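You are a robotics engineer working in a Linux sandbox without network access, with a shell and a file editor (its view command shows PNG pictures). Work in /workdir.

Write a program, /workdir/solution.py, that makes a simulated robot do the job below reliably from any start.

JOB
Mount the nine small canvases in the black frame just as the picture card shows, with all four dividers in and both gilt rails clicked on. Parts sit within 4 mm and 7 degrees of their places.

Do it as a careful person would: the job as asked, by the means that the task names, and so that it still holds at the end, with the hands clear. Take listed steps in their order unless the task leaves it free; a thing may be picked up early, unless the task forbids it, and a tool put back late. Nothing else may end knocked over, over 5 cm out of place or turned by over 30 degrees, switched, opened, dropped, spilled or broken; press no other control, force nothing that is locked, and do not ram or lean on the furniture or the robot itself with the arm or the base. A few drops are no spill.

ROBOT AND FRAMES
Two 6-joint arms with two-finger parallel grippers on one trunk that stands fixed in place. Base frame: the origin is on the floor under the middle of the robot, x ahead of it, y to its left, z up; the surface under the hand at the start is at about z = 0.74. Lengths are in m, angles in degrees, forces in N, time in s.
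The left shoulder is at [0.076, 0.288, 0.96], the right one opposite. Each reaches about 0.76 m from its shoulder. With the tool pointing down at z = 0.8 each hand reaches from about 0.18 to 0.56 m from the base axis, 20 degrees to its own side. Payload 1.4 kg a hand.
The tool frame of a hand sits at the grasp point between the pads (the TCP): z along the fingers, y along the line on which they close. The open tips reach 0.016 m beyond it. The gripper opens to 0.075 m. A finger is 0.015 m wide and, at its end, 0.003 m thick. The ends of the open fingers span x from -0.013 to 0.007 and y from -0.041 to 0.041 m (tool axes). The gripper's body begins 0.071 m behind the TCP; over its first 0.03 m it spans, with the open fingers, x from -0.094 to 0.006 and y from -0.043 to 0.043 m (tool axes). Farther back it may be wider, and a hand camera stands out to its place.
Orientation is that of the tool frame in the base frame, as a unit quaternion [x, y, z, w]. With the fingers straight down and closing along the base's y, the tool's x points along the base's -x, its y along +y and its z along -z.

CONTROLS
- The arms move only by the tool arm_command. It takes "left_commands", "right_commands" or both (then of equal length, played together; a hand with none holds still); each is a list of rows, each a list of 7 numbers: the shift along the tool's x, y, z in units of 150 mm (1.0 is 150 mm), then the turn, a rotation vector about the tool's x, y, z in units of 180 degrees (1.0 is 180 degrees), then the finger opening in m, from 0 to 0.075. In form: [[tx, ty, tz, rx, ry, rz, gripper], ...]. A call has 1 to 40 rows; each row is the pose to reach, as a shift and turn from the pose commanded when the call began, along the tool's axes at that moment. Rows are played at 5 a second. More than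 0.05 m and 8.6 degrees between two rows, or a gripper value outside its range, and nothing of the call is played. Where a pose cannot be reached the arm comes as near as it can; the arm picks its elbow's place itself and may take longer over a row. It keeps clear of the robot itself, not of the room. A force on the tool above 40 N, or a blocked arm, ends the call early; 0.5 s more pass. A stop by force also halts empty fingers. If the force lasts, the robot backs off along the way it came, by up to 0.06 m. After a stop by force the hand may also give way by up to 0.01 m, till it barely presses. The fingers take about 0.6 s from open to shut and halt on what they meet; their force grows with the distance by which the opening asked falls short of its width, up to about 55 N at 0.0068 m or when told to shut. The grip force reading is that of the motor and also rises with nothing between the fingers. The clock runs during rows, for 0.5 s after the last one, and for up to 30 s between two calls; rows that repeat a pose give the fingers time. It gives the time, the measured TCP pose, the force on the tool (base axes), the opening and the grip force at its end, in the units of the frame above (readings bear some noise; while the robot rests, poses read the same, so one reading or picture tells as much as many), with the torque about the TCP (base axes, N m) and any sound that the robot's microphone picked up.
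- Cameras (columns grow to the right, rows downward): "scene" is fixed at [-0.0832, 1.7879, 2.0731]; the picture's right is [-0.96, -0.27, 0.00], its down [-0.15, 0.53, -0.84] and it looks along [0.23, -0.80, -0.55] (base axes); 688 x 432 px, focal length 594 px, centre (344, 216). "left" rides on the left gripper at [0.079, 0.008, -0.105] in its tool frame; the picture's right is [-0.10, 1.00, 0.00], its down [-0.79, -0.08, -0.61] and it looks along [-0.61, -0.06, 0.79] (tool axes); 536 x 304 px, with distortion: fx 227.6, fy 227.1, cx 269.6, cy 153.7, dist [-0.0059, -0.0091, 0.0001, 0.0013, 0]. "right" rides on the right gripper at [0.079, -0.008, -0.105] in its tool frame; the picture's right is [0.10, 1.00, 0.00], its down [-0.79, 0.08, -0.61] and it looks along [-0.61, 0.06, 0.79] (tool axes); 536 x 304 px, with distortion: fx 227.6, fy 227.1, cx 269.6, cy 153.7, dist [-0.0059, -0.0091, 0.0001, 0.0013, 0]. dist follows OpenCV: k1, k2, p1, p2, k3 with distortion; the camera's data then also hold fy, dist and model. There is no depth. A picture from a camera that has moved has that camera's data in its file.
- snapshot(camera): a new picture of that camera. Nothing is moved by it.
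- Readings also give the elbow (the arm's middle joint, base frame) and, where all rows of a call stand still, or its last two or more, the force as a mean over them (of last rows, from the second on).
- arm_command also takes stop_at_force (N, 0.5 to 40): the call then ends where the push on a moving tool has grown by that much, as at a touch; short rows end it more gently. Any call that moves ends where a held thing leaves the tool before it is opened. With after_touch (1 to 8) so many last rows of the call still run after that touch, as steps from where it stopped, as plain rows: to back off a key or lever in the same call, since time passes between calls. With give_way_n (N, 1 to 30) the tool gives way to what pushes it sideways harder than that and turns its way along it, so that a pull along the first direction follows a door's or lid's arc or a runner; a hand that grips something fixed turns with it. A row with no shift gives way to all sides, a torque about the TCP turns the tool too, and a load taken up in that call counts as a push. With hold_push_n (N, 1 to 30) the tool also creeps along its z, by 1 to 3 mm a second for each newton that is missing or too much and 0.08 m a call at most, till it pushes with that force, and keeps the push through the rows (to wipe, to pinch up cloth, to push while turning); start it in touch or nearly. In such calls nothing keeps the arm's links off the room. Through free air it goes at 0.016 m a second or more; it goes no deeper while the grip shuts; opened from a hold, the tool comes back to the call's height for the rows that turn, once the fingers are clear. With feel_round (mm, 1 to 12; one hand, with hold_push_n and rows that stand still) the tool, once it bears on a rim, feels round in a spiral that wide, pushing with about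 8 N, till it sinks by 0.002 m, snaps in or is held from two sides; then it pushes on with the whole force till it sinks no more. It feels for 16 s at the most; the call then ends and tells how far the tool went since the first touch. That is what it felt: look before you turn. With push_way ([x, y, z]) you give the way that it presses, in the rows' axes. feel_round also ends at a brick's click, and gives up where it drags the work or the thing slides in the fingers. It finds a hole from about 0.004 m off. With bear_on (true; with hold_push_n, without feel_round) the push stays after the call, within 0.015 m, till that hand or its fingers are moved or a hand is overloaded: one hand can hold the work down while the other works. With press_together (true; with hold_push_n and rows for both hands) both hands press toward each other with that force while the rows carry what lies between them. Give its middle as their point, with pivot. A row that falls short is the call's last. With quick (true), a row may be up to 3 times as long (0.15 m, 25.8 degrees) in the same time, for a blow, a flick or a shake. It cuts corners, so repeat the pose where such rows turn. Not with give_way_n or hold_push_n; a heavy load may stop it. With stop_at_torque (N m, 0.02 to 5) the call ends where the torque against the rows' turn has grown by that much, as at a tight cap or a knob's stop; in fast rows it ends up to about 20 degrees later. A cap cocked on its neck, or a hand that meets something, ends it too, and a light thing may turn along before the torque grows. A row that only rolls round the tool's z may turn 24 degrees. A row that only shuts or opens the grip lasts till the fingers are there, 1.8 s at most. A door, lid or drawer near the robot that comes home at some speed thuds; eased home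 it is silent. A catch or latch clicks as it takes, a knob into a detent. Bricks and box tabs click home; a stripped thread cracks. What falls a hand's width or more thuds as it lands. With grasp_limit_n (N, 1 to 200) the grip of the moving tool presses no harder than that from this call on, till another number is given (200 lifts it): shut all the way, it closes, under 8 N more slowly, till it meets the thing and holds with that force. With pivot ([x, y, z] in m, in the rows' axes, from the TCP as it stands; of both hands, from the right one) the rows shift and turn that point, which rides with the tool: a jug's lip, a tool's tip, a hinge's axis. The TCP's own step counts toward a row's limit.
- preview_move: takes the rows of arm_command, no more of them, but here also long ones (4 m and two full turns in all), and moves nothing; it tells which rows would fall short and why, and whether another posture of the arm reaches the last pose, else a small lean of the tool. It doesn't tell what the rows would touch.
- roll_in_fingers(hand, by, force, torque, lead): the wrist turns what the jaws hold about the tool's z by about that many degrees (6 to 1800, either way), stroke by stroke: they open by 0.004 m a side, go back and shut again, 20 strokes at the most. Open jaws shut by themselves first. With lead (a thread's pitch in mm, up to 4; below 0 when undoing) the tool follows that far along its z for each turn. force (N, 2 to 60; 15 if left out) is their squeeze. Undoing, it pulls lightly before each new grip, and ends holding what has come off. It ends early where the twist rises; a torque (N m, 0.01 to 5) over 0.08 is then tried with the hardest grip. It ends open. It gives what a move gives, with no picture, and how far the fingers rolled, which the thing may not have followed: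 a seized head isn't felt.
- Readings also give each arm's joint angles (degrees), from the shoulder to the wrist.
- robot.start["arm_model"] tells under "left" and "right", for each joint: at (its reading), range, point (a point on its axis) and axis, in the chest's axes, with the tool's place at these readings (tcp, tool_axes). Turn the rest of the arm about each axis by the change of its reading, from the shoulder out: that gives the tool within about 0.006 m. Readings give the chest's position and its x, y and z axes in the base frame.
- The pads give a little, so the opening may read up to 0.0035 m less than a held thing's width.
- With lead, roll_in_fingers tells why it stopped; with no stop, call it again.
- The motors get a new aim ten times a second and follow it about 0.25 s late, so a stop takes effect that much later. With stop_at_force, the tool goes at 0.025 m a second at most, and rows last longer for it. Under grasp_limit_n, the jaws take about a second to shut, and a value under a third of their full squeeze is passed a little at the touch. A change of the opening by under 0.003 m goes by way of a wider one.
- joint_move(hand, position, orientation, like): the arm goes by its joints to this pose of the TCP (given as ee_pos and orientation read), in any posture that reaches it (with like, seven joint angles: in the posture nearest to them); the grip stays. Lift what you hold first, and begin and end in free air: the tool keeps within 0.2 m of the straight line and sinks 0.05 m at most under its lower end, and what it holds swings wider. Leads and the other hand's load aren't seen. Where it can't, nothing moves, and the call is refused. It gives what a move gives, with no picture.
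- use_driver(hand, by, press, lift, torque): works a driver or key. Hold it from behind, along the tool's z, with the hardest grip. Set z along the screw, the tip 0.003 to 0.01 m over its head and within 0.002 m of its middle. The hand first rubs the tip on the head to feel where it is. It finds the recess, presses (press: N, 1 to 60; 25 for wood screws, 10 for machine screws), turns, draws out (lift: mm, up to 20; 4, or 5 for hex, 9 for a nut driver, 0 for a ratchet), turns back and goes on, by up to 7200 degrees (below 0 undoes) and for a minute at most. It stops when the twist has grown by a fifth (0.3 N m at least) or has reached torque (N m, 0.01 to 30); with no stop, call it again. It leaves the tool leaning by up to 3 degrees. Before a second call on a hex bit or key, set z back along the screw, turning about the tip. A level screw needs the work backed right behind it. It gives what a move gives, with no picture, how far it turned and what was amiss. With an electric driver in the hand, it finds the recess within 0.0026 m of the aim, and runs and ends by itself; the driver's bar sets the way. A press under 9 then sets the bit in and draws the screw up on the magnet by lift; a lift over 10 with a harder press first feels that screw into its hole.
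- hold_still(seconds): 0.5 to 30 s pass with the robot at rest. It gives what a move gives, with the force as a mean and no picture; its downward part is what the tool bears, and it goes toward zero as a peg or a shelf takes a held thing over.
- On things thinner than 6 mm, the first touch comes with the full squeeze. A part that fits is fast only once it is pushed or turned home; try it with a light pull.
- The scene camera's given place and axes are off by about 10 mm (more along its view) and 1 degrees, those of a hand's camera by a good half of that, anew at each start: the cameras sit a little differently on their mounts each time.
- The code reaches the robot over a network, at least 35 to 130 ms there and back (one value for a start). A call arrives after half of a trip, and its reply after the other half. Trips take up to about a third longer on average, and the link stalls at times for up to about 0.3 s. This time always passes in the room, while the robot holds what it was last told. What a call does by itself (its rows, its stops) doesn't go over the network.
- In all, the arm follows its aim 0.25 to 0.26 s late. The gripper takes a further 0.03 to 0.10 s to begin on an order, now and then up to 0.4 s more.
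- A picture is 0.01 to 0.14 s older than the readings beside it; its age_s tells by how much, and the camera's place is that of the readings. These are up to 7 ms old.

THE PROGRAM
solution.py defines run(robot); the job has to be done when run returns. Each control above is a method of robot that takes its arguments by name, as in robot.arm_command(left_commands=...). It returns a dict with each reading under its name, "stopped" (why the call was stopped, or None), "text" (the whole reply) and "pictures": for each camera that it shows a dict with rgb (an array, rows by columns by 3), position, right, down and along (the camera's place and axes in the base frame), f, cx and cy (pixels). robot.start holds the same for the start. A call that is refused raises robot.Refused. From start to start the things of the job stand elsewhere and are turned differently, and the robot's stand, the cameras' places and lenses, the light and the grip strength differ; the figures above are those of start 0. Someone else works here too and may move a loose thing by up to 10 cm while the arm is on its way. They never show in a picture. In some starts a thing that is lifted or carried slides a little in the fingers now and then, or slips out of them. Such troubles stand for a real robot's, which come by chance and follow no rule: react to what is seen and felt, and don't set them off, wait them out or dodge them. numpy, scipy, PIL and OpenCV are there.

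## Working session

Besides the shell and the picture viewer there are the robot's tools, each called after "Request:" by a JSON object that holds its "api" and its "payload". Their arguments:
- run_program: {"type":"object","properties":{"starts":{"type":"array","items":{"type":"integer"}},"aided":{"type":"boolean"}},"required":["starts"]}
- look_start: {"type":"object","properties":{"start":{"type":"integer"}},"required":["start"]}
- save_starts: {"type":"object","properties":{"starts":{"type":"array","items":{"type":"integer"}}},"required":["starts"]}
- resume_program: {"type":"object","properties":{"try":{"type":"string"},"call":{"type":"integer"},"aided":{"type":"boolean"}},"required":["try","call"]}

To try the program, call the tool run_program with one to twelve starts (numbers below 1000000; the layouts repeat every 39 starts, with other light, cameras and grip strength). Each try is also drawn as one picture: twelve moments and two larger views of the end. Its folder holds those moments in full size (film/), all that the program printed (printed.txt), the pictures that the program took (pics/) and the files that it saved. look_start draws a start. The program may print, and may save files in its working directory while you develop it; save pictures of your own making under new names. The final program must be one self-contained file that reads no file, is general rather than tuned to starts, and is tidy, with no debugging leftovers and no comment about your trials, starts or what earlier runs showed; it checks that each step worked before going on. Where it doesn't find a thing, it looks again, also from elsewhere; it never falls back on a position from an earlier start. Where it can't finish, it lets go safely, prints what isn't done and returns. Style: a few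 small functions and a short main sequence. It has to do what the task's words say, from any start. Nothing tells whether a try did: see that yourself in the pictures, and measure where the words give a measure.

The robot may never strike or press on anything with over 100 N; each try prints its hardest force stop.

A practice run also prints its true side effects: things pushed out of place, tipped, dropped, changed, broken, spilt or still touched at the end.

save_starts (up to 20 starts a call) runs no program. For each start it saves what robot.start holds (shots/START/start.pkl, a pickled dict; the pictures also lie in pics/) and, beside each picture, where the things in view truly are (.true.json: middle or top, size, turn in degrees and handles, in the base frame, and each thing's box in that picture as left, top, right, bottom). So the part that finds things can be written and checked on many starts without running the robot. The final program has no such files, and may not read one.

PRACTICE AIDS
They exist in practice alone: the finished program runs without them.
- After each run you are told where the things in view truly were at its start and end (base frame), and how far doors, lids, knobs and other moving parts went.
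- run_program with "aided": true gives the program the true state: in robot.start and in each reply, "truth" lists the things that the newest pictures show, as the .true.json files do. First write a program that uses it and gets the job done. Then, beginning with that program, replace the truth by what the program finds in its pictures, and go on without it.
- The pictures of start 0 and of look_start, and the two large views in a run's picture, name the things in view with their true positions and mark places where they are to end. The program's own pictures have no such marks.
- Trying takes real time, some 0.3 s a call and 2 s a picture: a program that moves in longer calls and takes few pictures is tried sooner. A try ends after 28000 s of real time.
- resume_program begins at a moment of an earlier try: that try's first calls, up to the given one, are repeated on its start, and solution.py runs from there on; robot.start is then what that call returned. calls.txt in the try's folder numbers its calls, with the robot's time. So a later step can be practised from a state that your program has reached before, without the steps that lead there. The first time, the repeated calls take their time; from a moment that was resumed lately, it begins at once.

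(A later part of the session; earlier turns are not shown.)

```bash
cd /workdir && cat src/40_arm.py src/45_plan.py
```

```text
# ---------------------------------------------------------------- one arm

OPEN, TIP = 0.075, 0.016
STIFFNESS = np.array([80, 80, 80, 40, 10, 10])
MOST_TRIM = np.repeat([0.007, 2.5], 3)
HULL = np.array([(x, side * y, z) for side in (1, -1) for x, y, z in (
    (0, 0.03, 0.016), (-0.045, 0.045, -0.03), (-0.094, 0.05, -0.068), (0.006, 0.05, -0.06),
    (0.111, 0.015, -0.105), (-0.075, 0.03, -0.2), (-0.015, 0.03, -0.2))])


def stirred(rows, radii):
    """The rows with small level circles laid over them, which free the joints from friction."""
    phases = 2 * np.pi * np.arange(len(rows)) / 3
    return [shift(*(T[:3, 3] + (radius * np.cos(phase), radius * np.sin(phase), 0)))
            @ turn(0, 0, 150 * radius * np.cos(0.75 * phase)) @ pose(T[:3, :3])
            for T, radius, phase in zip(rows, radii, phases)]


def in_steps(start, poses):
    """The poses, with more between them where a step is too long for one row."""
    rows = [start]
    for T in poses:
        step = to_vector(inverse(rows[-1]) @ T)
        count = int(max(np.linalg.norm(step[:3]) / 0.048, np.linalg.norm(step[3:]) / 8.2)) + 1
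        rows += [rows[-1] @ from_vector(step * (k + 1) / count) for k in range(count)]
    return rows[1:]


def facing(point, yaw, lean, away, angle):
    """The hand whose camera sees a point from that far, at an angle to the fingers' line."""
    hand, a = hand_at(0, 0, 0, yaw, lean), np.radians(angle)
    seen = np.array([0.079 - away * np.sin(a), 0, -0.105 + away * np.cos(a)])
    return shift(*(point - apply(hand, seen))) @ hand


LOOKS = np.array([facing(np.zeros(3), *choice) for choice in itertools.product(
    range(0, 360, 15), (-10, 0, 12, 24, 36), (0.19, 0.23, 0.27, 0.32, 0.38, 0.45), (7, 14, 21, 28))])


class Arm:
    """Moves one hand in true coordinates: the motors' readings corrected by joint offsets."""

    def __init__(self, robot, name, side, sounds):
        self.robot, self.name, self.side, self.sounds = robot, name, side, sounds
        self.base = self.read_base = np.array([0.06, 0.3 * side, 0.96])
        self.offsets, self.opening, self.trim = np.zeros(6), OPEN, np.zeros(6)
        self.card, self.load = flat(2, 0, BENCH, -90), np.zeros((0, 3))
        self.note(robot.start)
        self.first = self.aim = self.reading
        self.goal = self.hand
        lens = robot.start['pictures'][name]
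        axes = Rotation.from_matrix(np.c_[lens['right'], lens['down'], lens['along']]).as_matrix()
        self.mount = inverse(self.reading) @ pose(axes, lens['position'])

    def note(self, reply):
        self.reply, self.gap = reply, reply[self.name + '_finger_gap']
        self.reading = pose(Rotation.from_quat(reply[self.name + '_orientation']).as_matrix(),
                            reply[self.name + '_ee_pos'])
        self.listen(reply)

    def listen(self, reply):
        self.sounds += re.findall('snap|pop', str(reply.get('heard')))

    def corrected(self, T):
        return forward(self.base, joints(self.read_base, T) + self.offsets)

    def as_read(self, T):
        return forward(self.read_base, joints(self.base, T) - self.offsets)

    @property
    def hand(self):
        return self.corrected(self.reading)

    def reaches(self, T):
        return margin(self.base, T, self.offsets)

    def rooms(self, T, taper=50):
        """How far the hand and its load are from the robot's body and from the card."""
        points = carried(T, np.r_[HULL, self.load])
        body = np.minimum(room_to_trunk(T), points[..., len(HULL):, 0].min(-1, initial=1) - 0.18)
        return np.array([body, room_to_card(self.card, points, taper) - 0.005])

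    def around(self, radius, swing, z, yaw, lean):
        """A pose round the shoulder; angles count outward, to the arm's own side."""
        x, y, _ = apply(flat(*self.base, swing * self.side), np.array([radius, 0, 0]))
        return hand_at(x, y, z, yaw * self.side, lean)

    def within(self, T, spare=8, room=0.018):
        """The pose, drawn in until the arm reaches it, and kept off the robot and the card."""
        for _ in range(80):
            out, (at_body, at_card) = (T[:3, 3] - self.base) * [1, 1, 0], self.rooms(T, 2.5) < (room, 0.01)
            if at_body or at_card:
                T = shift(0.003 * at_body, 0, 0.002 * at_card) @ shift(*-0.003 * at_card * self.card[:3, 1]) @ T
            elif self.reaches(T) < spare:
                T = shift(*(unit(out) * 0.005 * np.sign(0.3 - np.linalg.norm(out)) - (0, 0, 0.002 * (T[2, 3] > 0.9)))) @ T
            else:
                break
        return T

    def vantage(self, points, rate=lambda eyes: 0):
        """A pose from which the points show clear of the fingers; rate weighs the camera's place."""
        hands = shift(*points.mean(0)) @ LOOKS
        cameras = hands @ self.mount
        seen = np.einsum('nji,nkj->nki', cameras[:, :3, :3], points - cameras[:, None, :3, 3])
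        across, down = np.abs(seen[..., 0]) / seen[..., 2], seen[..., 1] / seen[..., 2]
        hidden = (across > 1.05) | (down < -0.6) | (down > np.clip(across - 0.2, -0.15, 0.3))
        eyes = cameras[:, :3, 3] - points.mean(0)
        hidden |= points[:, 0] + (cameras[:, None, 0, 3] - points[:, 0]) * 0.12 / eyes[:, 2:] < 0.16
        cost = (8 * hidden.mean(1) + 10 * np.linalg.norm(eyes, axis=1) + rate(eyes)
                + 6 * np.maximum(0.7 - unit(eyes)[:, 2], 0)
                + np.abs(joints(self.base, hands)[:, 5] - joints(self.base, self.goal)[5]) / 300)
        free = (self.reaches(hands) > 8) & (self.rooms(hands, 2.5).min(0) > 0.018) & (hands[:, 2, 3] > BENCH + 0.07)
        return self.within(hands[np.argmin(cost + 100 * ~free - np.minimum(self.reaches(hands), 0))])

    def look(self):
        reply = self.robot.snapshot(camera=self.name)
        self.listen(reply)
        return View(reply['pictures'][self.name], self.hand, self.mount, self.gap)

    def play(self, poses):
        """Plays true poses, one a row. A row that falls short ends its call; the rest follow."""
        least = min(self.reaches(self.goal), 0)
        poses = [T if self.reaches(T) > least - 1 else self.within(T, least, -1) for T in poses]
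        if self.reaches(np.array(poses)).min() < least - 3:
            raise Trouble(f'the {self.name} arm does not reach there')
        aims = [shift(*self.trim[:3] + T[:3, 3]) @ turn(*self.trim[3:]) @ pose(T[:3, :3])
                for T in map(self.as_read, poses)]
        self.goal, shortfalls = poses[-1], 0
        while aims:
            aims = in_steps(self.aim, aims)
            rows = [[*(to_vector(inverse(self.aim) @ T) / np.repeat([0.15, 180], 3)), self.opening]
                    for T in aims[:40]]
            self.note(self.robot.arm_command(**{self.name + '_commands': rows}))
            short, stopped = re.search(r'out of reach\D*(\d+)', self.reply['text']), self.reply['stopped']
            done, shortfalls = int(short[1]) if short else len(rows), shortfalls + bool(short)
            self.aim, aims = aims[done - 1], aims[done:]
            if short or stopped:
                self.aim = self.reading
                self.anchor()
            if shortfalls > 8 or stopped:
                self.goal, self.trim = self.hand, np.zeros(6)
                raise Trouble(f"the {self.name} arm is stopped: {stopped or 'no room'}")

    def anchor(self):
        """Rows count from the last aim, which a call that ends early blurs: this sets it anew."""
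        say('    anchor', self.name, mm(inverse(self.aim) @ self.reading))  # DEV
        with contextlib.suppress(self.robot.Refused):
            self.note(self.robot.joint_move(
                hand=self.name, position=self.aim[:3, 3].tolist(), like=list(self.reply[self.name + '_joint angles']),
                orientation=Rotation.from_matrix(self.aim[:3, :3]).as_quat().tolist()))
            say('    anchored', mm(inverse(self.aim) @ self.reading))  # DEV

    def polar(self, T):
        x, y, z = T[:3, 3] - self.base
        swing = np.degrees(np.arctan2(y, x))
        upright = turn(0, 0, -swing) @ T @ turn(0, 180, 0)
        return np.r_[np.hypot(x, y), swing, z,
                     Rotation.from_matrix(upright[:3, :3]).as_euler('ZYX', degrees=True)]

    def path(self, start, end, step):
        """Rows from one pose to another, swinging round the shoulder."""
        a, b = self.polar(start), self.polar(end)
        length = np.linalg.norm([b[0] - a[0], np.radians(b[1] - a[1]) * max(a[0], b[0]), b[2] - a[2]])
        angle = np.linalg.norm(np.abs(b[3:] - a[3:] + [b[1] - a[1], 0, 0])) + abs(b[1] - a[1]) / 4
        return [flat(*self.base, swing) @ flat(r, 0, z, yaw) @ turn(0, lean, 0) @ turn(side, 0, 0)
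                @ turn(0, 180, 0) for r, swing, z, yaw, lean, side
                in np.linspace(a, b, int(max(length / step, angle / 7)) + 2)[1:]]

    def move(self, T, step=0.012):
        self.play(self.path(self.goal, T, step) + [T])

    def travel(self, T):
        """Goes to a pose by a way that is high enough and within reach."""
        self.trim, self.goal = np.zeros(6), self.corrected(self.aim)
        rows, ends = [self.goal], np.array([self.goal, T])
        way = rows + self.path(self.goal, T, 0.025)
        spare, room = min(8, *self.reaches(ends)) - 0.01, self.rooms(ends)[0].min() - 1e-4
        for k, row in enumerate(way):
            ramp = 0.01 * min(k, len(way) - 1 - k)
            row = shift(0, 0, np.clip(BENCH + 0.095 - row[2, 3], 0, ramp)) @ row
            rows += self.path(rows[-1], self.within(row, spare, min(room + ramp, 0.025)), 0.035)
        self.play(rows[2:] + self.path(rows[-1], T, 0.015))
        if np.linalg.norm((self.aim - self.reading)[:3, 3]) > 0.007:
            self.anchor()

    def settle(self, T, tolerance):
        """Comes to rest on a pose; what the readings still show as missing is made up for."""
        rows, about = self.path(self.goal, T, 0.008), shift(*T[:3, 3])
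        for radius, count in ((0.007, 15), (0.006, 12), (0.006, 12), (0.006, 12)):
            self.play(rows + stirred([T] * count, np.linspace(radius, 0, count)) + [T])
            miss = to_vector(inverse(about) @ self.hand @ inverse(T) @ about)
            say('      settle', mm(from_vector(miss)))  # DEV
            if np.hypot(*miss[:2]) < tolerance and abs(miss[2]) < 0.0015 and abs(miss[5]) < 600 * tolerance:
                break
            rows, self.trim = [], np.clip(self.trim - 0.7 * miss, -MOST_TRIM, MOST_TRIM)

    def pressed(self, T):
        """The shift of the aim for each newton that the soft arm is to press straight down."""
        q = joints(self.base, T)
        jacobian = np.array([forward(self.base, q + np.degrees(e))[:3, 3] - T[:3, 3]
                             for e in 1e-4 * np.eye(6)]).T / 1e-4
        return -(jacobian / STIFFNESS) @ jacobian[2]

    def fingers(self, opening):
        self.opening = float(np.clip(opening, 0, OPEN))
        self.play([self.goal] * 4)

    def find_mount(self, views):
        """Finds where the camera truly sits from the outline of the open fingers."""
        shares = [(k, (j + 0.5) / n) for k, n in enumerate((14, 3, 2, 14, 12, 6)) for j in range(n)]
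        points = np.array([FINGER_OUTLINE[k] * (1 - s) + FINGER_OUTLINE[k + 1] * s for k, s in shares])
        along = unit(np.array([FINGER_OUTLINE[k + 1] - FINGER_OUTLINE[k] for k, _ in shares]))
        points = points + [0, self.gap / 2, 0]
        points, along = np.r_[points, points * [1, -1, 1]], np.r_[along, along * [-1, 1, -1]]

        def pixels(offset, points=points):
            return views[0].project(apply(inverse(self.mount), points - offset))

        image = np.mean([view.sharp for view in views], 0)
        normals = unit(pixels(0, points + 1e-4 * along) - pixels(0))[:, ::-1] * [1, -1]
        brightness = np.log(cv2.GaussianBlur(image.mean(2), (0, 0), 1.1) + 10)
        grid = np.array(list(itertools.product(np.arange(-0.018, 0.019, 0.0015), repeat=3)))
        tried = pixels(grid[:, None])
        steps = sample(brightness, tried + 2 * normals) - sample(brightness, tried - 2 * normals)
        offset = grid[np.clip(steps, -0.6, 0.6).mean(1).argmax()]
        for search in (4, 2, 2):
            found, strength = find_edges(image, pixels(offset), normals, np.ones_like(points), search)
            found, trust = pixels(offset) + found[:, None] * normals, np.minimum(strength / 40, 1)
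            offset = least_squares(lambda o: trust * np.sum((found - pixels(o)) * normals, 1),
                                   offset, loss='cauchy', f_scale=0.5, x_scale=0.001).x
        self.mount = self.rough_mount = shift(*offset) @ self.mount

    def calibrate(self, sightings, frame):
        """Solves joint offsets, base and camera mount from (reading, frame in the camera) pairs;
        gives the frame's pose and the misfit. The hand's first reading anchors the base."""
        spread = np.array([0.6, 1, 1, 3, 2, 4, 1, 1, 90] + [0.0005] * 3 + [0.4] * 3 + [0.003] * 3)
        angles = [joints(self.read_base, reading) for reading, _ in sightings]
        first = joints(self.read_base, self.first)

        def errors(scaled):
            x = scaled * spread
            self.offsets = x[:6]
            self.base = self.first[:3, 3] - forward(np.zeros(3), first + x[:6])[:3, 3] + x[15:]
            self.mount = shift(0, 0, TIP) @ from_vector(x[9:15]) @ shift(0, 0, -TIP) @ self.rough_mount
            misses = [to_vector(inverse(forward(self.base, q + x[:6])) @ frame @ flat(x[6], x[7], 0, x[8])
                                @ inverse(self.mount @ seen)) for q, (_, seen) in zip(angles, sightings)]
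            return np.r_[np.ravel(misses / np.repeat([0.001, 0.25], 3)), scaled]

        best = least_squares(errors, np.zeros(len(spread)), loss='soft_l1').x
        misfit, x = np.sqrt(np.mean(errors(best)[:-len(spread)] ** 2)), best * spread
        self.goal = self.corrected(self.aim)
        return frame @ flat(x[6], x[7], 0, x[8]), misfit


# ---------------------------------------------------------------- planning grips

LIFT = shift(0, 0, 0.045)
TIP_CORNERS = np.array([(x, y, z) for x, z in ((0.0055, 0.0159), (-0.0073, 0.0124)) for y in (-0.002, 0.002)])


def tip_at(point, hand):
    """The hand turned like the given one, with the fingers' lowest corner at a point."""
    corners = TIP_CORNERS @ hand[:3, :3].T
    return pose(hand[:3, :3], point - [*corners[:, :2].mean(0), corners[:, 2].min()])


def grips(shape):
    """Poses of the hand in a part's frame. Bars are held near one end, so that this end shows."""
    if shape is FRAME:
        return [turn(0, 0, side) @ tip_at(np.array([along, rim, 0.009]), hand_at(0, 0, 0, 0, lean))
                for side in (0, 90, 180, 270) for rim in (-0.107, 0.107) for along in (-0.06, 0) for lean in (0, 16, 32)]
    back = {SHORT: 0.058, LONG: 0.056, RAIL: 0.045}.get(shape)
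    sides, leans = ((90, 270), range(0, 33, 8)) if back else ((0, 90, 180, 270), (-26, -13, 0, 10, 20, 30, 40))
    return [turn(0, 0, side) @ tip_at(np.array([-(back or 0.0003 * lean), 0, shape.height - 0.008]),
                                      hand_at(0, 0, 0, 0, lean)) for side in sides for lean in leans]


def width(shape):
    """What lies between the fingers."""
    return 0.0295 if shape is FRAME else 2 * shape.half[0]


def hand_points(opening):
    """Corners of the fingers, the gripper's body and the camera, in the tool frame."""
    fingers = [(x, opening / 2 + y, z) for z, front, thick in
               ((0.014, -0.008, 0.003), (0.004, -0.015, 0.005), (-0.012, -0.029, 0.008), (-0.03, -0.045, 0.015))
               for x, y in ((0.006, thick), (front, thick), (front, 0))]
    body = [(x, y, z) for x, z in ((-0.094, -0.071), (0.096, -0.092), (0.111, -0.112)) for y in (0.012, 0.04)]
    points = np.array(fingers + body)
    return np.r_[points, points * [1, -1, 1]]


def outline(shape, room=0.0):
    """Points all over a part's underside, and some room round it."""
    x, y = (np.linspace(-half, half, int(half / 0.012) + 2) for half in shape.half + room)
    return np.array([(a, b, 0.004) for a in x for b in y])


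def intrusion(poses, points, obstacles):
    """How deep the points, carried by each pose, reach into the obstacles (pose, half, height)."""
    world, depth = carried(poses, points), np.full(len(poses), -1.0)
    for T, half, height in obstacles:
        local = apply(inverse(T), world)
        inside = np.minimum((half - np.abs(local[..., :2])).min(2), height - local[..., 2])
        depth = np.maximum(depth, inside.max(1))
    return depth


def effort(arm, hands):
    """How awkward it is for an arm to work at each of these poses."""
    spare = np.minimum(arm.reaches(hands), arm.reaches(LIFT @ hands))
    room = np.minimum(arm.rooms(hands), arm.rooms(LIFT @ hands)).min(0)
    lean = np.degrees(np.arccos(np.clip(-hands[..., 2, 2], -1, 1)))
    cost = (np.maximum(24 - spare, 0) / 10) ** 2 + (lean / 24) ** 2 + np.maximum(0.03 - room, 0) / 0.006
    return np.where((spare > 6) & (room > 0), cost, np.inf)


def plan_hop(arms, shape, now, goals, spots, obstacles, failures):
    """The first move on the cheapest way from now to one of the goals, maybe by way of spots
    where the part is set down and taken anew: (cost, arm, grip, target, is it the goal).
    The more failures there were, the more the choice of grip is varied."""
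    options = [(arm, G) for arm in arms for G in grips(shape)]
    first, last = np.zeros((2, len(options)))
    ends, between = np.zeros(len(options), int), np.zeros((len(options), len(spots)))
    for k, (arm, G) in enumerate(options):
        cramped = intrusion((now @ G)[None], hand_points(width(shape) + 0.012), obstacles)[0]
        first[k] = effort(arm, now @ G) + max(cramped + 0.003, 0) / 0.001
        far = np.linalg.norm((np.array(goals) @ G)[:, :2, 3] - arm.base[:2], axis=1) - 0.52
        at_goals = 2 * effort(arm, np.array(goals) @ G) + (shape in DIVIDERS) * np.maximum(far, 0) / 0.015
        last[k], ends[k] = at_goals.min(), at_goals.argmin()
        between[k] = effort(arm, np.array(spots) @ G) if len(spots) else 0
    ahead = np.full(len(spots), np.inf)
    for _ in range(3):
        onward = np.minimum(last, (between + ahead).min(1, initial=np.inf))
        ahead = 2 + (between + onward[:, None]).min(0)
    total = first[:, None] + np.c_[last, between + ahead]
    whim = max(failures - 1, 0) * np.random.default_rng(failures).random((len(options), 1))
    k, way = np.unravel_index(np.argmin(total + whim), total.shape)
    return total[k, way], *options[k], spots[way - 1] if way else goals[ends[k]], way == 0
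```

```bash
cd /workdir && cat src/50_bench.py
```

```text
# ---------------------------------------------------------------- what lies where

SEARCH = ((0.28, -45, 0.96, -30, 0), (0.42, -35, 0.96, -30, 0), (0.42, -25, 0.96, -10, 15),
          (0.22, -30, 0.96, -60, -8), (0.45, -40, 0.96, -45, 15))
SURVEY = ((0.28, -50, 0.94, -20, -8), (0.42, -30, 0.94, -15, 6), (0.42, -4, 0.94, 0, 6),
          (0.42, 22, 0.94, 10, 6), (0.22, 40, 0.94, 10, -8), (0.2, -10, 0.94, 0, -8))
CLOSER = tuple((radius, swing, 0.88, swing + 30, lean) for radius, lean in ((0.5, 12), (0.36, 0), (0.24, -8))
               for swing in (-45, -15, 15))
CARD_VIEWS = ((0.33, -25, 1.02, -28, 45), (0.4, -35, 0.98, -20, 45), (0.4, -10, 1.0, -45, 45))
CALIBRATION = ((0, 0, 0.3), (-60, 0, 0.25), (-25, 22, 0.3), (0, 28, 0.42), (0, 10, 0.42), (0, 22, 0.24),
               (60, 0, 0.25), (0, 0, 0.21))
PARKED = (0.26, 55, 0.96, 55, 0)


class Part:
    """A loose part has a pose on the bench; a mounted one has a place in the frame."""

    def __init__(self, shape):
        self.shape, self.pose, self.place = shape, None, None
        self.just_found, self.askew, self.moves, self.misses, self.failures = False, False, 0, 0, 0


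class Bench:
    """The two arms and what they have seen of the frame, the card and the parts."""

    def __init__(self, robot):
        self.sounds, self.hold = [], None
        self.arms = self.left, self.right = Arm(robot, 'left', 1, self.sounds), Arm(robot, 'right', -1, self.sounds)
        self.parts = [Part(shape) for shape in (SHORT, SHORT, LONG, LONG, *CANVASES, RAIL, RAIL)]
        self.places = {SHORT: [flat(x, 0, 0.006, 0) for x in (-0.033, 0.033)],
                       LONG: [flat(0, y, 0.006, 90) for y in (-0.033, 0.033)],
                       RAIL: [flat(x, 0, 0.016, 0) for x in (-0.107, 0.107)]}
        self.frame, self.body, self.fixed, self.busy = None, FRAME, [], set(self.arms)
        self.edge, self.span, self.hints, self.current, self.slides = None, None, [], None, 0

    def use(self, arm):
        """Parks the arms that are not this one."""
        for other in self.busy - {arm}:
            other.travel(other.around(*PARKED))
        self.busy = {arm} - {None}
        return arm

    def look_from(self, arm, choice):
        with contextlib.suppress(Trouble):
            self.use(arm).travel(arm.within(arm.around(*choice)))
        return arm.look()

    def look_at(self, points, rate=lambda eyes: 0):
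        """A picture of the points by the arm that sees them best."""
        arm = min(self.arms, key=lambda arm: np.linalg.norm(points.mean(0) - arm.base) - 0.15 * (arm in self.busy))
        self.use(arm).opening = 0
        arm.travel(arm.vantage(points, rate))
        return arm.look()

    def set_place(self, part, place):
        """Notes that a part is mounted, or no longer; the frame's model then shows that."""
        part.place, bars, canvases = place, frame_boxes(), []
        for other in self.parts:
            if other.place is not None:
                (bars if other.shape in BARS else canvases).extend(other.shape.boxes_at(other.place))
        self.body = Shape('frame', bars, 0.004, loose=canvases)

    def loose(self, but=None):
        return [part for part in self.parts if part.place is None and part.pose is not None and part is not but]

    def missing(self):
        return [part for part in self.parts if part.pose is None]

    def scene(self, part):
        """The bodies that may lie beside a part or hide it."""
        return [(self.body, self.frame)] + [(other.shape, other.pose) for other in self.loose(part)
                                            if distance(other.pose, part.pose) < 0.15]

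    def obstacles(self, but=None):
        return (self.fixed + [(part.pose, part.shape.half, part.shape.height) for part in self.loose(but)]
                + [(self.frame @ part.place, part.shape.half, part.shape.height)
                   for part in self.parts if part.place is not None])

    def free_spots(self, part, avoid=()):
        """Poses where a part may be set down: on the bench, and for bars on the frame's rim."""
        shape = part.shape
        poses = np.array([flat(x, y, BENCH, yaw_of(self.frame) + yaw)
                          for x in np.arange(max(self.edge + 0.04, 0.24), 0.52, 0.028)
                          for y in np.arange(-0.46, 0.44, 0.04)
                          for yaw in (range(0, 180, 15) if shape in BARS else range(0, 360, 30))])
        obstacles = self.obstacles(part) + [(T, FRAME.half, FRAME.height) for T in (self.frame, *avoid)]
        x, y, _ = np.moveaxis(carried(poses, outline(shape)), -1, 0)
        free = ((intrusion(poses, outline(shape), obstacles) < -0.018) & (x.min(1) > self.edge + 0.01)
                & (y.min(1) > self.span[0]) & (y.max(1) < self.span[1]))
        rims = [self.frame @ flat(0, y, 0.016, 90) for y in (-0.111, 0.111) if shape in BARS and not len(avoid)]
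        return list(poses[free]) + [T for T in rims if all(distance(T, other.pose) > 0.05 for other in self.loose(part))]

    def calibrate(self, arm):
        """Finds the frame, and from many views of it how the arm and its camera truly stand."""
        TAG[0] = 'calibrate'  # DEV
        views = [self.look_from(arm, choice) for choice in SEARCH[:3]]
        arm.find_mount(views)
        arm.opening = 0
        for view in itertools.chain(views, (self.look_from(arm, choice) for choice in 2 * SEARCH)):
            frame, quality = find_frame(view, FRAME, view.on_plane([268, 110], BENCH)[0], 1)
            if quality < 0.6:
                continue
            centre, sightings, misfit = frame[:3, 3], [], np.inf
            bearing = np.degrees(np.arctan2(*(centre - arm.base)[1::-1]))
            for yaw, lean, away in CALIBRATION:
                arm.travel(arm.within(facing(centre, bearing + yaw, lean, away, 28)))
                view = arm.look()
                seen, quality = (view.fit(FRAME, frame, [0.015] * 3 + [4] * 3, (), (16, 10, 6, 4, 3, 2))
                                 if sightings else find_frame(view, FRAME, centre, 1))
                if quality > 0.5:
                    sightings.append((arm.reading, inverse(view.camera) @ seen))
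                    frame, misfit = arm.calibrate(sightings, levelled(frame if sightings[1:] else seen, BENCH))
            say('calibrate', arm.name, len(sightings), '%.2f' % misfit, arm.offsets, mm(frame))  # DEV
            if len(sightings) >= 6 and misfit < 2.5:
                self.frame = frame
                return
        raise Lost(f'the {arm.name} camera does not find the frame')

    def see_frame(self, view, held=()):
        """Corrects the frame's pose from a picture; tells whether it is where it was thought."""
        for slack, searches in ((1, (12, 8, 5, 3, 2)), (3, (24, 20, 14, 10, 6, 4, 2))):
            seen, quality = view.fit(self.body, self.frame, (0.005 * slack, 0.005 * slack, 0.004, 1, 1, 1.5 * slack),
                                     held, searches)
            say('    frame %.2f' % quality, mm(inverse(self.frame) @ seen))  # DEV
            if quality > 0.55:
                self.frame = seen
                return True
        return False

    def heights_at(self, T):
        """The heights above the bench that a stray part may lie at here."""
        near = (distance(T, self.frame) < 0.24, any(distance(T, part.pose) < 0.1 for part in self.loose()))
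        return BENCH + np.array([0.006, 0.016, 0.028] if near[0] else [0.011, 0.022] if near[1] else [])

    def find_frame_again(self, arm):
        """Looks for the frame from above; what the hand holds stays in it."""
        TAG[0] = 'frame again'  # DEV
        for choice in 2 * SEARCH:
            view = self.look_from(arm, choice)
            frame, quality = find_frame(view, self.body, self.frame[:3, 3], 0.2)
            say('  frame again %.2f' % quality)  # DEV
            if quality > 0.55:
                self.frame = frame
                return
        raise Lost('the frame is not found')

    def check_frame(self, points=outline(FRAME)[::7], rate=lambda eyes: 0):
        """A picture of points of the frame, in which the frame's pose is found anew."""
        view = self.look_at(apply(self.frame, points), rate)
        if not self.see_frame(view):
            self.find_frame_again(*self.busy)
            view = self.look_at(apply(self.frame, points), rate)
            self.see_frame(view)
        return view

    def read_card(self):
        TAG[0] = 'card'  # DEV
        views = []
        for choice in CARD_VIEWS:
            views += [self.look_from(arm, choice) for arm in (self.right, self.left)]
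            card = find_card(views)
            order = read_card(views, card)
            if order:
                self.places.update({shape: [flat(*cell, 0.006, 0)] for shape, cell in zip(order, CELLS)})
                self.left.card = self.right.card = card
                self.fixed.append((card @ shift(0.056, 0.018, 0), np.array([0.21, 0.098]), 0.265))
                return
        raise Lost('the picture card is not read')

    def detect(self, view, shapes, heights=lambda T: ()):
        """The sightings of these shapes in a picture that may be loose parts, best first."""
        middle = view.on_plane([268, 90], BENCH)[0]
        found = [seen for shape in CANVASES if shape in shapes for seen in find_canvas(view, shape, middle, 0.35, heights)]
        for kinds in (DIVIDERS, (RAIL,)):
            found += find_bars(view, kinds, middle, 0.3, heights) if set(shapes) & set(kinds) else []
        return sorted((seen for seen in found if seen.quality > 0.22
                       and 0.15 < seen.pose[0, 3] < 0.92 and abs(seen.pose[1, 3]) < 0.7
                       and room_to_card(self.left.card, np.linspace(seen.eye, seen.pose[:3, 3], 40)) > 0.017),
                      key=lambda seen: -seen.quality)

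    def is_known(self, seen):
        """Whether a sighting shows a part whose place is known."""
        for part in self.parts:
            if part.pose is not None and (part.shape in BARS) == (seen.shape in BARS):
                T = part.pose if part.place is None else self.frame @ part.place
                x, y, _ = np.abs(apply(inverse(T), sighted(seen.eye, seen.pose, T[2, 3])[:3, 3]))
                alike = abs(T[:3, 0] @ seen.pose[:3, 0]) > 0.9 if seen.shape in BARS else seen.quality < 0.68
                if alike and x < part.shape.half[0] + 0.007 and y < part.shape.half[1] + 0.015:
                    return True
        return False

    def adopt(self, found, doubt=0.0):
        """Gives the missing parts the poses of their sure sightings; returns the unsure ones."""
        for seen in found:
            part = next((part for part in self.missing() if part.shape is seen.shape), None)
            if part and seen.quality > (0.55 if part.shape in BARS else 0.68) - doubt and not self.is_known(seen):
                beside = [(self.frame, FRAME.half, 1)] + [(other.pose, other.shape.half, 1) for other in self.loose()]
                height = seen.pose[2, 3] - BENCH
                on_rest = part.shape in DIVIDERS and abs(height - REST_HEIGHT) < 0.005
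                part.askew = (intrusion(seen.pose[None], outline(part.shape), beside)[0] > 0
                              or (height > 0.005 and not on_rest))
                part.pose, part.just_found = seen.pose, doubt > 0
                if on_rest and not part.askew:
                    self.add_rest(part)
                say('  found', part.shape.name, mm(part.pose), '%.2f' % seen.quality, 'askew' * bool(part.askew))  # DEV
        wanted = [part.shape for part in self.missing()]
        return [seen for seen in found if seen.shape in wanted and not self.is_known(seen)]

    def add_rest(self, divider):
        self.fixed.append((levelled(divider.pose, BENCH), np.array([0.024, 0.075]), REST_HEIGHT))

    def survey(self):
        """Finds the parts, the rest under the dividers and the free part of the bench."""
        TAG[0] = 'survey'  # DEV
        views = {arm: [self.look_from(arm, choice) for choice in SURVEY] for arm in self.arms}
        found = [seen for arm, shapes in zip(self.arms, (BARS, CANVASES)) for view in views[arm]
                 for seen in self.detect(view, shapes)]
        self.hints = [seen.pose for seen in self.adopt(sorted(found, key=lambda seen: -seen.quality))[:6]]
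        self.locate()
        for part in self.parts: report(self, part, sum(views.values(), []))  # DEV
        self.edge = find_bench_edge(views[self.left] + views[self.right])
        ys = np.concatenate([apply(part.pose, outline(part.shape))[:, 1] for part in self.loose()])
        self.span = max(ys.min(), -0.5), min(ys.max() + 0.02, 0.5)
        for part in self.loose():
            if part.shape in DIVIDERS and part.pose[2, 3] < BENCH + 0.007:
                self.add_rest(part)

    def forget(self, part, hint):
        """Notes that a part has to be looked for. Those like it may have moved along with it."""
        alike = [other for other in self.loose(part) if other.shape is part.shape or {other.shape, part.shape} == set(DIVIDERS)]
        self.hints += [hint] + [other.pose for other in alike]
        for other in (part, *alike):
            other.pose = None

    def look_closely(self, T, earlier):
        """A close picture of what lies round a pose, not from the directions of earlier ones."""
        size = 0.1 if any(part.shape in BARS for part in self.missing()) else 0.07
        square = np.array([(x, y, 0) for x in (-1, 1) for y in (-1, 1)])
        points = np.r_[size * square, 0.03 * square, 0.01 * square] + (*T[:2, 3], BENCH + 0.01)
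        return self.look_at(points, lambda eyes: sum(3.0 * (unit(eyes) @ way > 0.94) for way in earlier))

    def locate(self):
        """Looks for the missing parts: near the hints first, then all over the bench."""
        TAG[0] = 'locate'  # DEV
        arms = self.arms if any(part.shape in BARS for part in self.missing()) else self.arms[::-1]
        stations = [(arm, choice) for choices in (SURVEY, CLOSER) for arm in arms for choice in choices]
        looks = []
        if any(part.shape in BARS for part in self.missing()):
            self.check_frame()
        while self.missing():
            shapes = [part.shape for part in self.missing()]
            if self.hints:
                T = self.hints.pop(0)
                earlier = [way for spot, way in looks if distance(spot, T) < 0.05]
                if len(earlier) < 2:
                    view = self.look_closely(T, earlier)
                    looks.append((T, unit(view.camera[:3, 3] - T[:3, 3])))
                    self.hints += [seen.pose for seen in self.adopt(self.detect(view, shapes, self.heights_at), 0.14)[:1]]
            elif stations:
                found = self.detect(self.look_from(*stations.pop(0)), shapes, self.heights_at)
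                self.hints = [seen.pose for seen in self.adopt(found)[:2]]
            else:
                raise Lost(f'a {shapes[0].name} is not found')
        self.hints = []
```

```bash
cd /workdir && sed -n 1,260p src/60_job.py
```

```text
# ---------------------------------------------------------------- handling the parts

# A stroke is a list of (rows, across, height over the rim, roll, pitch, push, stir, sweep) in mm,
# degrees and N. A divider dips one lower edge into its slots and is led against their walls.
DIVIDER_STROKE = ((0, -2, 5, 10, 0, 0, 3, 0), (6, -2, -1, 10, 1.5, 0.5, 3, 0), (7, -2, -2, 10, 2.2, 1, 2, 5),
                  (7, -1, -2, 10, 2.6, 1, 2, 5), (12, 6, -3, 10, 3.5, 1.5, 2, 4), (9, 3, -6, 2, 4.2, 2.5, 3, 3),
                  (6, 0, -10, 0, 4.5, 3, 3, 0), (3, 0, -10, 0, 4.5, 2, 0, 0))
CANVAS_STROKE = ((0, 0, 4, 0, 0, 0, 3, 0), (9, 0, -3, 0, 0, 0, 4, 0), (9, 0, -10, 0, 0, 1.5, 5, 0),
                 (3, 0, -10, 0, 0, 1, 0, 0))
RAIL_STROKE = ((0, 0, 4, 0, 0, 0, 3, 0), (9, 0, -2, 0, 0.7, 0, 4, 0), (12, 0, -7, 0, 1.5, 1.5, 5, 0),
               (9, 0, -7, 0, 2, 8, 4, 0), (3, 0, -7, 0, 2, 8, 0, 0), (3, 0, -7, 0, 2, 1, 0, 0))
STROKES = {SHORT: (0.01, DIVIDER_STROKE), LONG: (0.005, DIVIDER_STROKE), RAIL: (0.007, RAIL_STROKE)}


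class Hold:
    """A part in a hand. Its axes are turned so that x points the way that the hand faces."""

    def __init__(self, arm, part, grip):
        self.arm, self.part, self.shape = arm, part, part.shape
        self.facing = turn(0, 0, 90 * round(yaw_of(grip) / 90))
        self.in_hand = inverse(grip)

    @property
    def pose(self):
        return self.arm.hand @ self.in_hand

    @property
    def gripped(self):
        return abs(self.arm.gap - width(self.shape) + 0.001) < 0.0035

    def hand_for(self, T):
        return T @ inverse(self.in_hand)

    def spread(self, along, across, up, roll, pitch, yaw):
        crosswise = abs(self.facing[0, 0]) < 0.5
        return (across, along, up, pitch, roll, yaw) if crosswise else (along, across, up, roll, pitch, yaw)

    def see(self, view, others):
        """Corrects how the part lies in the fingers from a picture."""
        if not self.gripped:
            raise Trouble(f'the {self.shape.name} is not in the fingers')
        spread = self.spread(0.002, 0.001, 0.0003, 0.3, 0.3, 1) if self.shape in BARS else self.spread(0.002, 0.001, 0.001, 0.5, 2, 1)
        seen, quality = view.fit(self.shape, self.pose, spread, others, (8, 5, 3, 2, 2))
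        say('    held %.2f' % quality, mm(inverse(self.pose @ self.facing) @ seen @ self.facing), truth_of(view, self.shape, seen @ self.facing), 'n', view.n)  # DEV
        if quality > 0.4:
            self.in_hand = inverse(view.hand) @ seen
        self.arm.load = apply(self.in_hand, outline(self.shape))

    def level(self):
        """Takes the part to have turned level between the pads, as it does when pressed down."""
        about = levelled(self.arm.hand, self.arm.hand[2, 3] - 0.012)
        pitch = to_vector(inverse(about) @ self.pose @ self.facing)[4]
        self.in_hand = inverse(self.arm.hand) @ about @ turn(0, -pitch, 0) @ inverse(about) @ self.pose


def release(bench):
    """Opens the fingers a little and lifts them off the part."""
    hold, bench.hold = bench.hold, None
    arm, hold.arm.load = hold.arm, np.zeros((0, 3))
    if hold.part.pose is not None:
        hold.part.pose = hold.pose
    arm.fingers(max(width(hold.shape), arm.gap) + 0.006)
    say('    opened', bench.sounds[-2:]) if hold.shape is RAIL else 0  # DEV
    arm.move(LIFT @ arm.goal)


def see_loose(bench, view, part):
    """Corrects a loose part's pose from close by; a part that is not there becomes a missing one."""
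    shape, trusted, part.just_found = part.shape, part.just_found, False
    if shape in BARS:
        seen, quality = fit_bar(view, shape, part.pose, 0.004 if part.askew else 0.015, bench.scene(part))
    else:
        seen, quality = view.fit(shape, part.pose, (0.01, 0.01, 0.005, 0.5, 0.5, 4), bench.scene(part), (20, 14, 8, 5, 3, 2))
        motifs = motif_turns(view, shape, seen) + [0.25, 0, 0, 0]
        seen, quality = seen @ turn(0, 0, 90 * motifs.argmax()), min(quality, 0.15 + motifs.max())
    say('    loose %.2f' % quality, mm(inverse(part.pose) @ seen), 'ends %.2f' % view.slide(part.shape, seen, 0.003, 0.0015, bench.scene(part))[1] if part.shape in BARS else motifs, truth_of(view, part.shape, seen), 'n', view.n)  # DEV
    kind = divider_kind(view, seen) if shape in DIVIDERS and quality > 0.5 and not part.askew else shape
    others = [other for other in bench.loose(part) if other.shape is kind and kind is not shape]
    if others:
        say('  WRONG KIND')  # DEV
        bench.forget(part, part.pose)
        others[0].pose, others[0].askew = seen, False
    elif quality > 0.5:
        part.pose = seen
    elif not trusted:
        bench.forget(part, part.pose)
    return part.pose is not None


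def close_in(bench, hold, grip):
    """Lowers the open fingers round a part by sight; gives how the part then lies off its aim."""
    arm, part = hold.arm, hold.part
    for _ in range(2):
        arm.settle(levelled(part.pose, part.pose[2, 3]) @ grip, 0.0015)
        view = arm.look()
        seen, quality = view.fit(part.shape, part.pose, (0.003, 0.003, 0.002, 0.3, 0.3, 2), bench.scene(part), (6, 4, 2, 2))
        part.pose = seen if quality > 0.4 else part.pose
        miss = to_vector(inverse(hold.pose @ hold.facing) @ part.pose @ hold.facing)
        say('    at %.2f' % quality, mm(from_vector(miss)), truth_of(view, part.shape, part.pose), 'n', view.n)  # DEV
        if np.abs(miss[:3]).max() < 0.003:
            break
    return miss


def pick(bench, arm, part, grip):
    """Takes a part and lifts it; tells whether it lay where it was thought."""
    TAG[0] = 'pick ' + part.shape.name  # DEV
    shape, planned = part.shape, part.pose
    deeper = min(0.004 + 0.004 * part.misses, 0.014) if part.askew else 0.0015 * (part.misses > 0)
    grip = shift(0, 0, -deeper) @ grip
    openings = width(shape) + np.array([0.018, 0.012, 0.007])
    depths = [intrusion((planned @ grip)[None], hand_points(o), bench.obstacles(part))[0] for o in openings]
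    opening = openings[np.argmin(np.maximum(depths, -0.003))]
    bench.use(arm).opening = OPEN if shape in DIVIDERS else opening
    arm.travel(LIFT @ planned @ grip)
    if (not see_loose(bench, arm.look(), part) or distance(part.pose, planned) > 0.015
            or np.abs(part.pose - planned)[:2, :2].max() > 0.15):
        return False
    if shape in DIVIDERS:
        arm.fingers(opening)
    hold = Hold(arm, part, grip)
    if part.askew:
        arm.settle(shift(0, 0, 0.016 + deeper) @ levelled(part.pose, part.pose[2, 3]) @ grip, 0.0015)
        arm.move(levelled(part.pose, part.pose[2, 3]) @ grip, 0.004)
        miss = to_vector(inverse(hold.pose @ hold.facing) @ part.pose @ hold.facing)
    else:
        miss = close_in(bench, hold, grip)
        if miss[2] < -0.005:
            raise Trouble(f'the fingers do not get round the {shape.name}')
    hold.in_hand = inverse(grip) @ hold.facing @ from_vector(miss * [1, 0, 1, 0, 1, 0]) @ inverse(hold.facing)
    bench.hold = hold
    arm.fingers(0)
    say('    gap %.1f' % (arm.gap * 1000))  # DEV
    if not hold.gripped:
        part.misses += 1
        raise Trouble(f'the fingers missed the {shape.name}')
    arm.move(LIFT @ arm.goal)
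    hold.see(arm.look(), bench.scene(part))
    return True


def line_up(bench, place, tolerance):
    """Brings the held part to a pose in the frame by sight; tells whether the frame was there."""
    hold, arm = bench.hold, bench.hold.arm
    for attempt in range(4):
        view = arm.look()
        if not bench.see_frame(view, [(hold.shape, hold.pose)]):
            return False
        hold.see(view, [(bench.body, bench.frame)])
        miss = to_vector(inverse(bench.frame @ place) @ hold.pose)
        say('   line up', attempt, mm(from_vector(miss)))  # DEV
        if np.hypot(*miss[:2]) < tolerance and abs(miss[2]) < 0.002 and abs(np.radians(miss[5])) * hold.shape.half[1] < tolerance:
            break
        arm.settle(hold.hand_for(bench.frame @ place), 0.6 * tolerance)
    return True


def best_spot(bench):
    """The free spot on the bench that the held part is most easily set down on."""
    hold = bench.hold
    spots = np.array([T for T in bench.free_spots(hold.part) if T[2, 3] < BENCH + 0.008])
    return spots[np.argmin(effort(hold.arm, hold.hand_for(spots)) + 5 * np.linalg.norm(spots[:, :3, 3] - hold.pose[:3, 3], axis=1))]


def set_down(bench, spot):
    """Sets the held part down on the bench or the frame's rim."""
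    hold, arm = bench.hold, bench.hold.arm
    TAG[0] = 'set down ' + hold.shape.name  # DEV
    arm.travel(hold.hand_for(LIFT @ spot))
    if spot[2, 3] > BENCH + 0.008:
        place = inverse(bench.frame) @ spot
        if not line_up(bench, shift(0, 0, 0.008) @ place, 0.002):
            bench.find_frame_again(arm)
            return set_down(bench, best_spot(bench))
        spot = bench.frame @ place
    else:
        arm.settle(hold.hand_for(shift(0, 0, 0.008) @ spot), 0.003)
    down = hold.hand_for(spot)
    arm.play(stirred(arm.path(arm.goal, shift(*2 * arm.pressed(down)) @ down, 0.002), [0.003] * 20) + [shift(*arm.pressed(down)) @ down] * 2)
    say('   set down', mm(inverse(spot) @ hold.pose))  # DEV
    too_high = hold.pose[2, 3] > spot[2, 3] + 0.008
    release(bench)
    hold.part.pose, hold.part.askew, hold.part.misses = levelled(hold.part.pose, spot[2, 3]), False, 0
    if too_high:
        bench.fixed.append((levelled(spot, BENCH), np.array([0.01, 0.01]), 0.005))
        bench.forget(hold.part, spot)


def clicked(bench):
    return bench.sounds[-1:] == ['snap']


def insert(bench, place):
    """Lines the held part up with its place and works it in; tells whether it went down."""
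    hold, arm = bench.hold, bench.hold.arm
    TAG[0] = 'insert ' + hold.shape.name  # DEV
    rim, keys = STROKES.get(hold.shape, (0.01, CANVAS_STROKE))
    rows = np.concatenate([np.linspace(a[1:], b[1:], b[0] + 1)[:-1] for a, b in zip(keys, keys[1:])])
    wall = np.sign(apply(inverse(bench.frame @ place @ hold.facing), arm.base)[1])
    pivot = shift((inverse(hold.in_hand @ hold.facing))[0, 3], wall * hold.shape.half[0], 0.005 * (hold.shape is LONG))
    way = [place @ hold.facing @ shift(sweep / 1000 * np.sin(k * 0.9), wall * across / 1000, max(rim + height / 1000, 0))
           @ pivot @ turn(-wall * roll, pitch, 0) @ inverse(pivot) @ inverse(hold.facing)
           for k, (across, height, roll, pitch, _, _, sweep) in enumerate(rows)]
    arm.travel(hold.hand_for(LIFT @ bench.frame @ place))
    bench.sounds.clear()
    for attempt in range(2 if keys is DIVIDER_STROKE else 3):
        if attempt:
            arm.move(hold.hand_for(shift(0, 0, 0.006) @ bench.frame @ way[0]))
        if not line_up(bench, way[0], 0.0007):
            arm.move(LIFT @ arm.goal)
            bench.find_frame_again(arm)
            return False
        give = arm.pressed(arm.hand)
        hands = [shift(*push * give) @ hold.hand_for(bench.frame @ T) for T, push in zip(way, rows[:, 4])]
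        arm.play(stirred(hands, rows[:, 5] / 1000 * (1 + attempt / 2)))
        hold.level()
        view = arm.look()
        bench.see_frame(view, [(hold.shape, hold.pose)])
        miss = to_vector(inverse(bench.frame @ place @ hold.facing) @ hold.pose @ hold.facing)
        say('   stroke', attempt, mm(from_vector(miss)), bench.sounds, truth_in_frame(view, hold.shape, place), 'n', view.n)  # DEV
        if miss[2] < 0.45 * rim or (hold.shape is RAIL and 'snap' in bench.sounds):
            return True
    arm.move(LIFT @ arm.goal)
    return False


def press_home(bench, arm, place, grip):
    """Presses on a rail with the shut fingers until it clicks."""
    TAG[0] = 'press'  # DEV
    for push in (8, 14):
        if clicked(bench):
            return
        arm.fingers(0)
        bench.see_frame(arm.look(), [(RAIL, bench.frame @ place)])
        top = shift(0, 0, 0.008) @ bench.frame @ place @ grip
        arm.settle(shift(0, 0, 0.008) @ top, 0.002)
        forces = np.r_[np.linspace(0, push, 12), [push] * 4, np.linspace(push, 0, 4)]
        arm.play(stirred([shift(*force * arm.pressed(top)) @ top for force in forces], [0.002] * 20))
        say('   pressed', push, bench.sounds, mm(inverse(top) @ arm.hand))  # DEV
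        arm.move(LIFT @ top)


def side_views(bench, place, points):
    """Two pictures of a place in the frame from either side, each with the frame's pose in it."""
    views = []
    for side in (1, -1):
        across = (bench.frame @ place)[:3, 0] * side
        view = bench.check_frame(apply(place, points), lambda eyes: 4 * np.abs(unit(eyes) @ across - 0.5))
        views.append((view, bench.frame))
    return views


def sits(bench, shape, place, views):
    """Whether a part sits in its place. An end that lies too high shows off to either side."""
    ends = np.array([(0, y, shape.height) for y in (-shape.half[1], shape.half[1])])
    offsets, slopes, qualities, motifs = [], [], [], []
    for view, frame in views:
        seat = frame @ place
```

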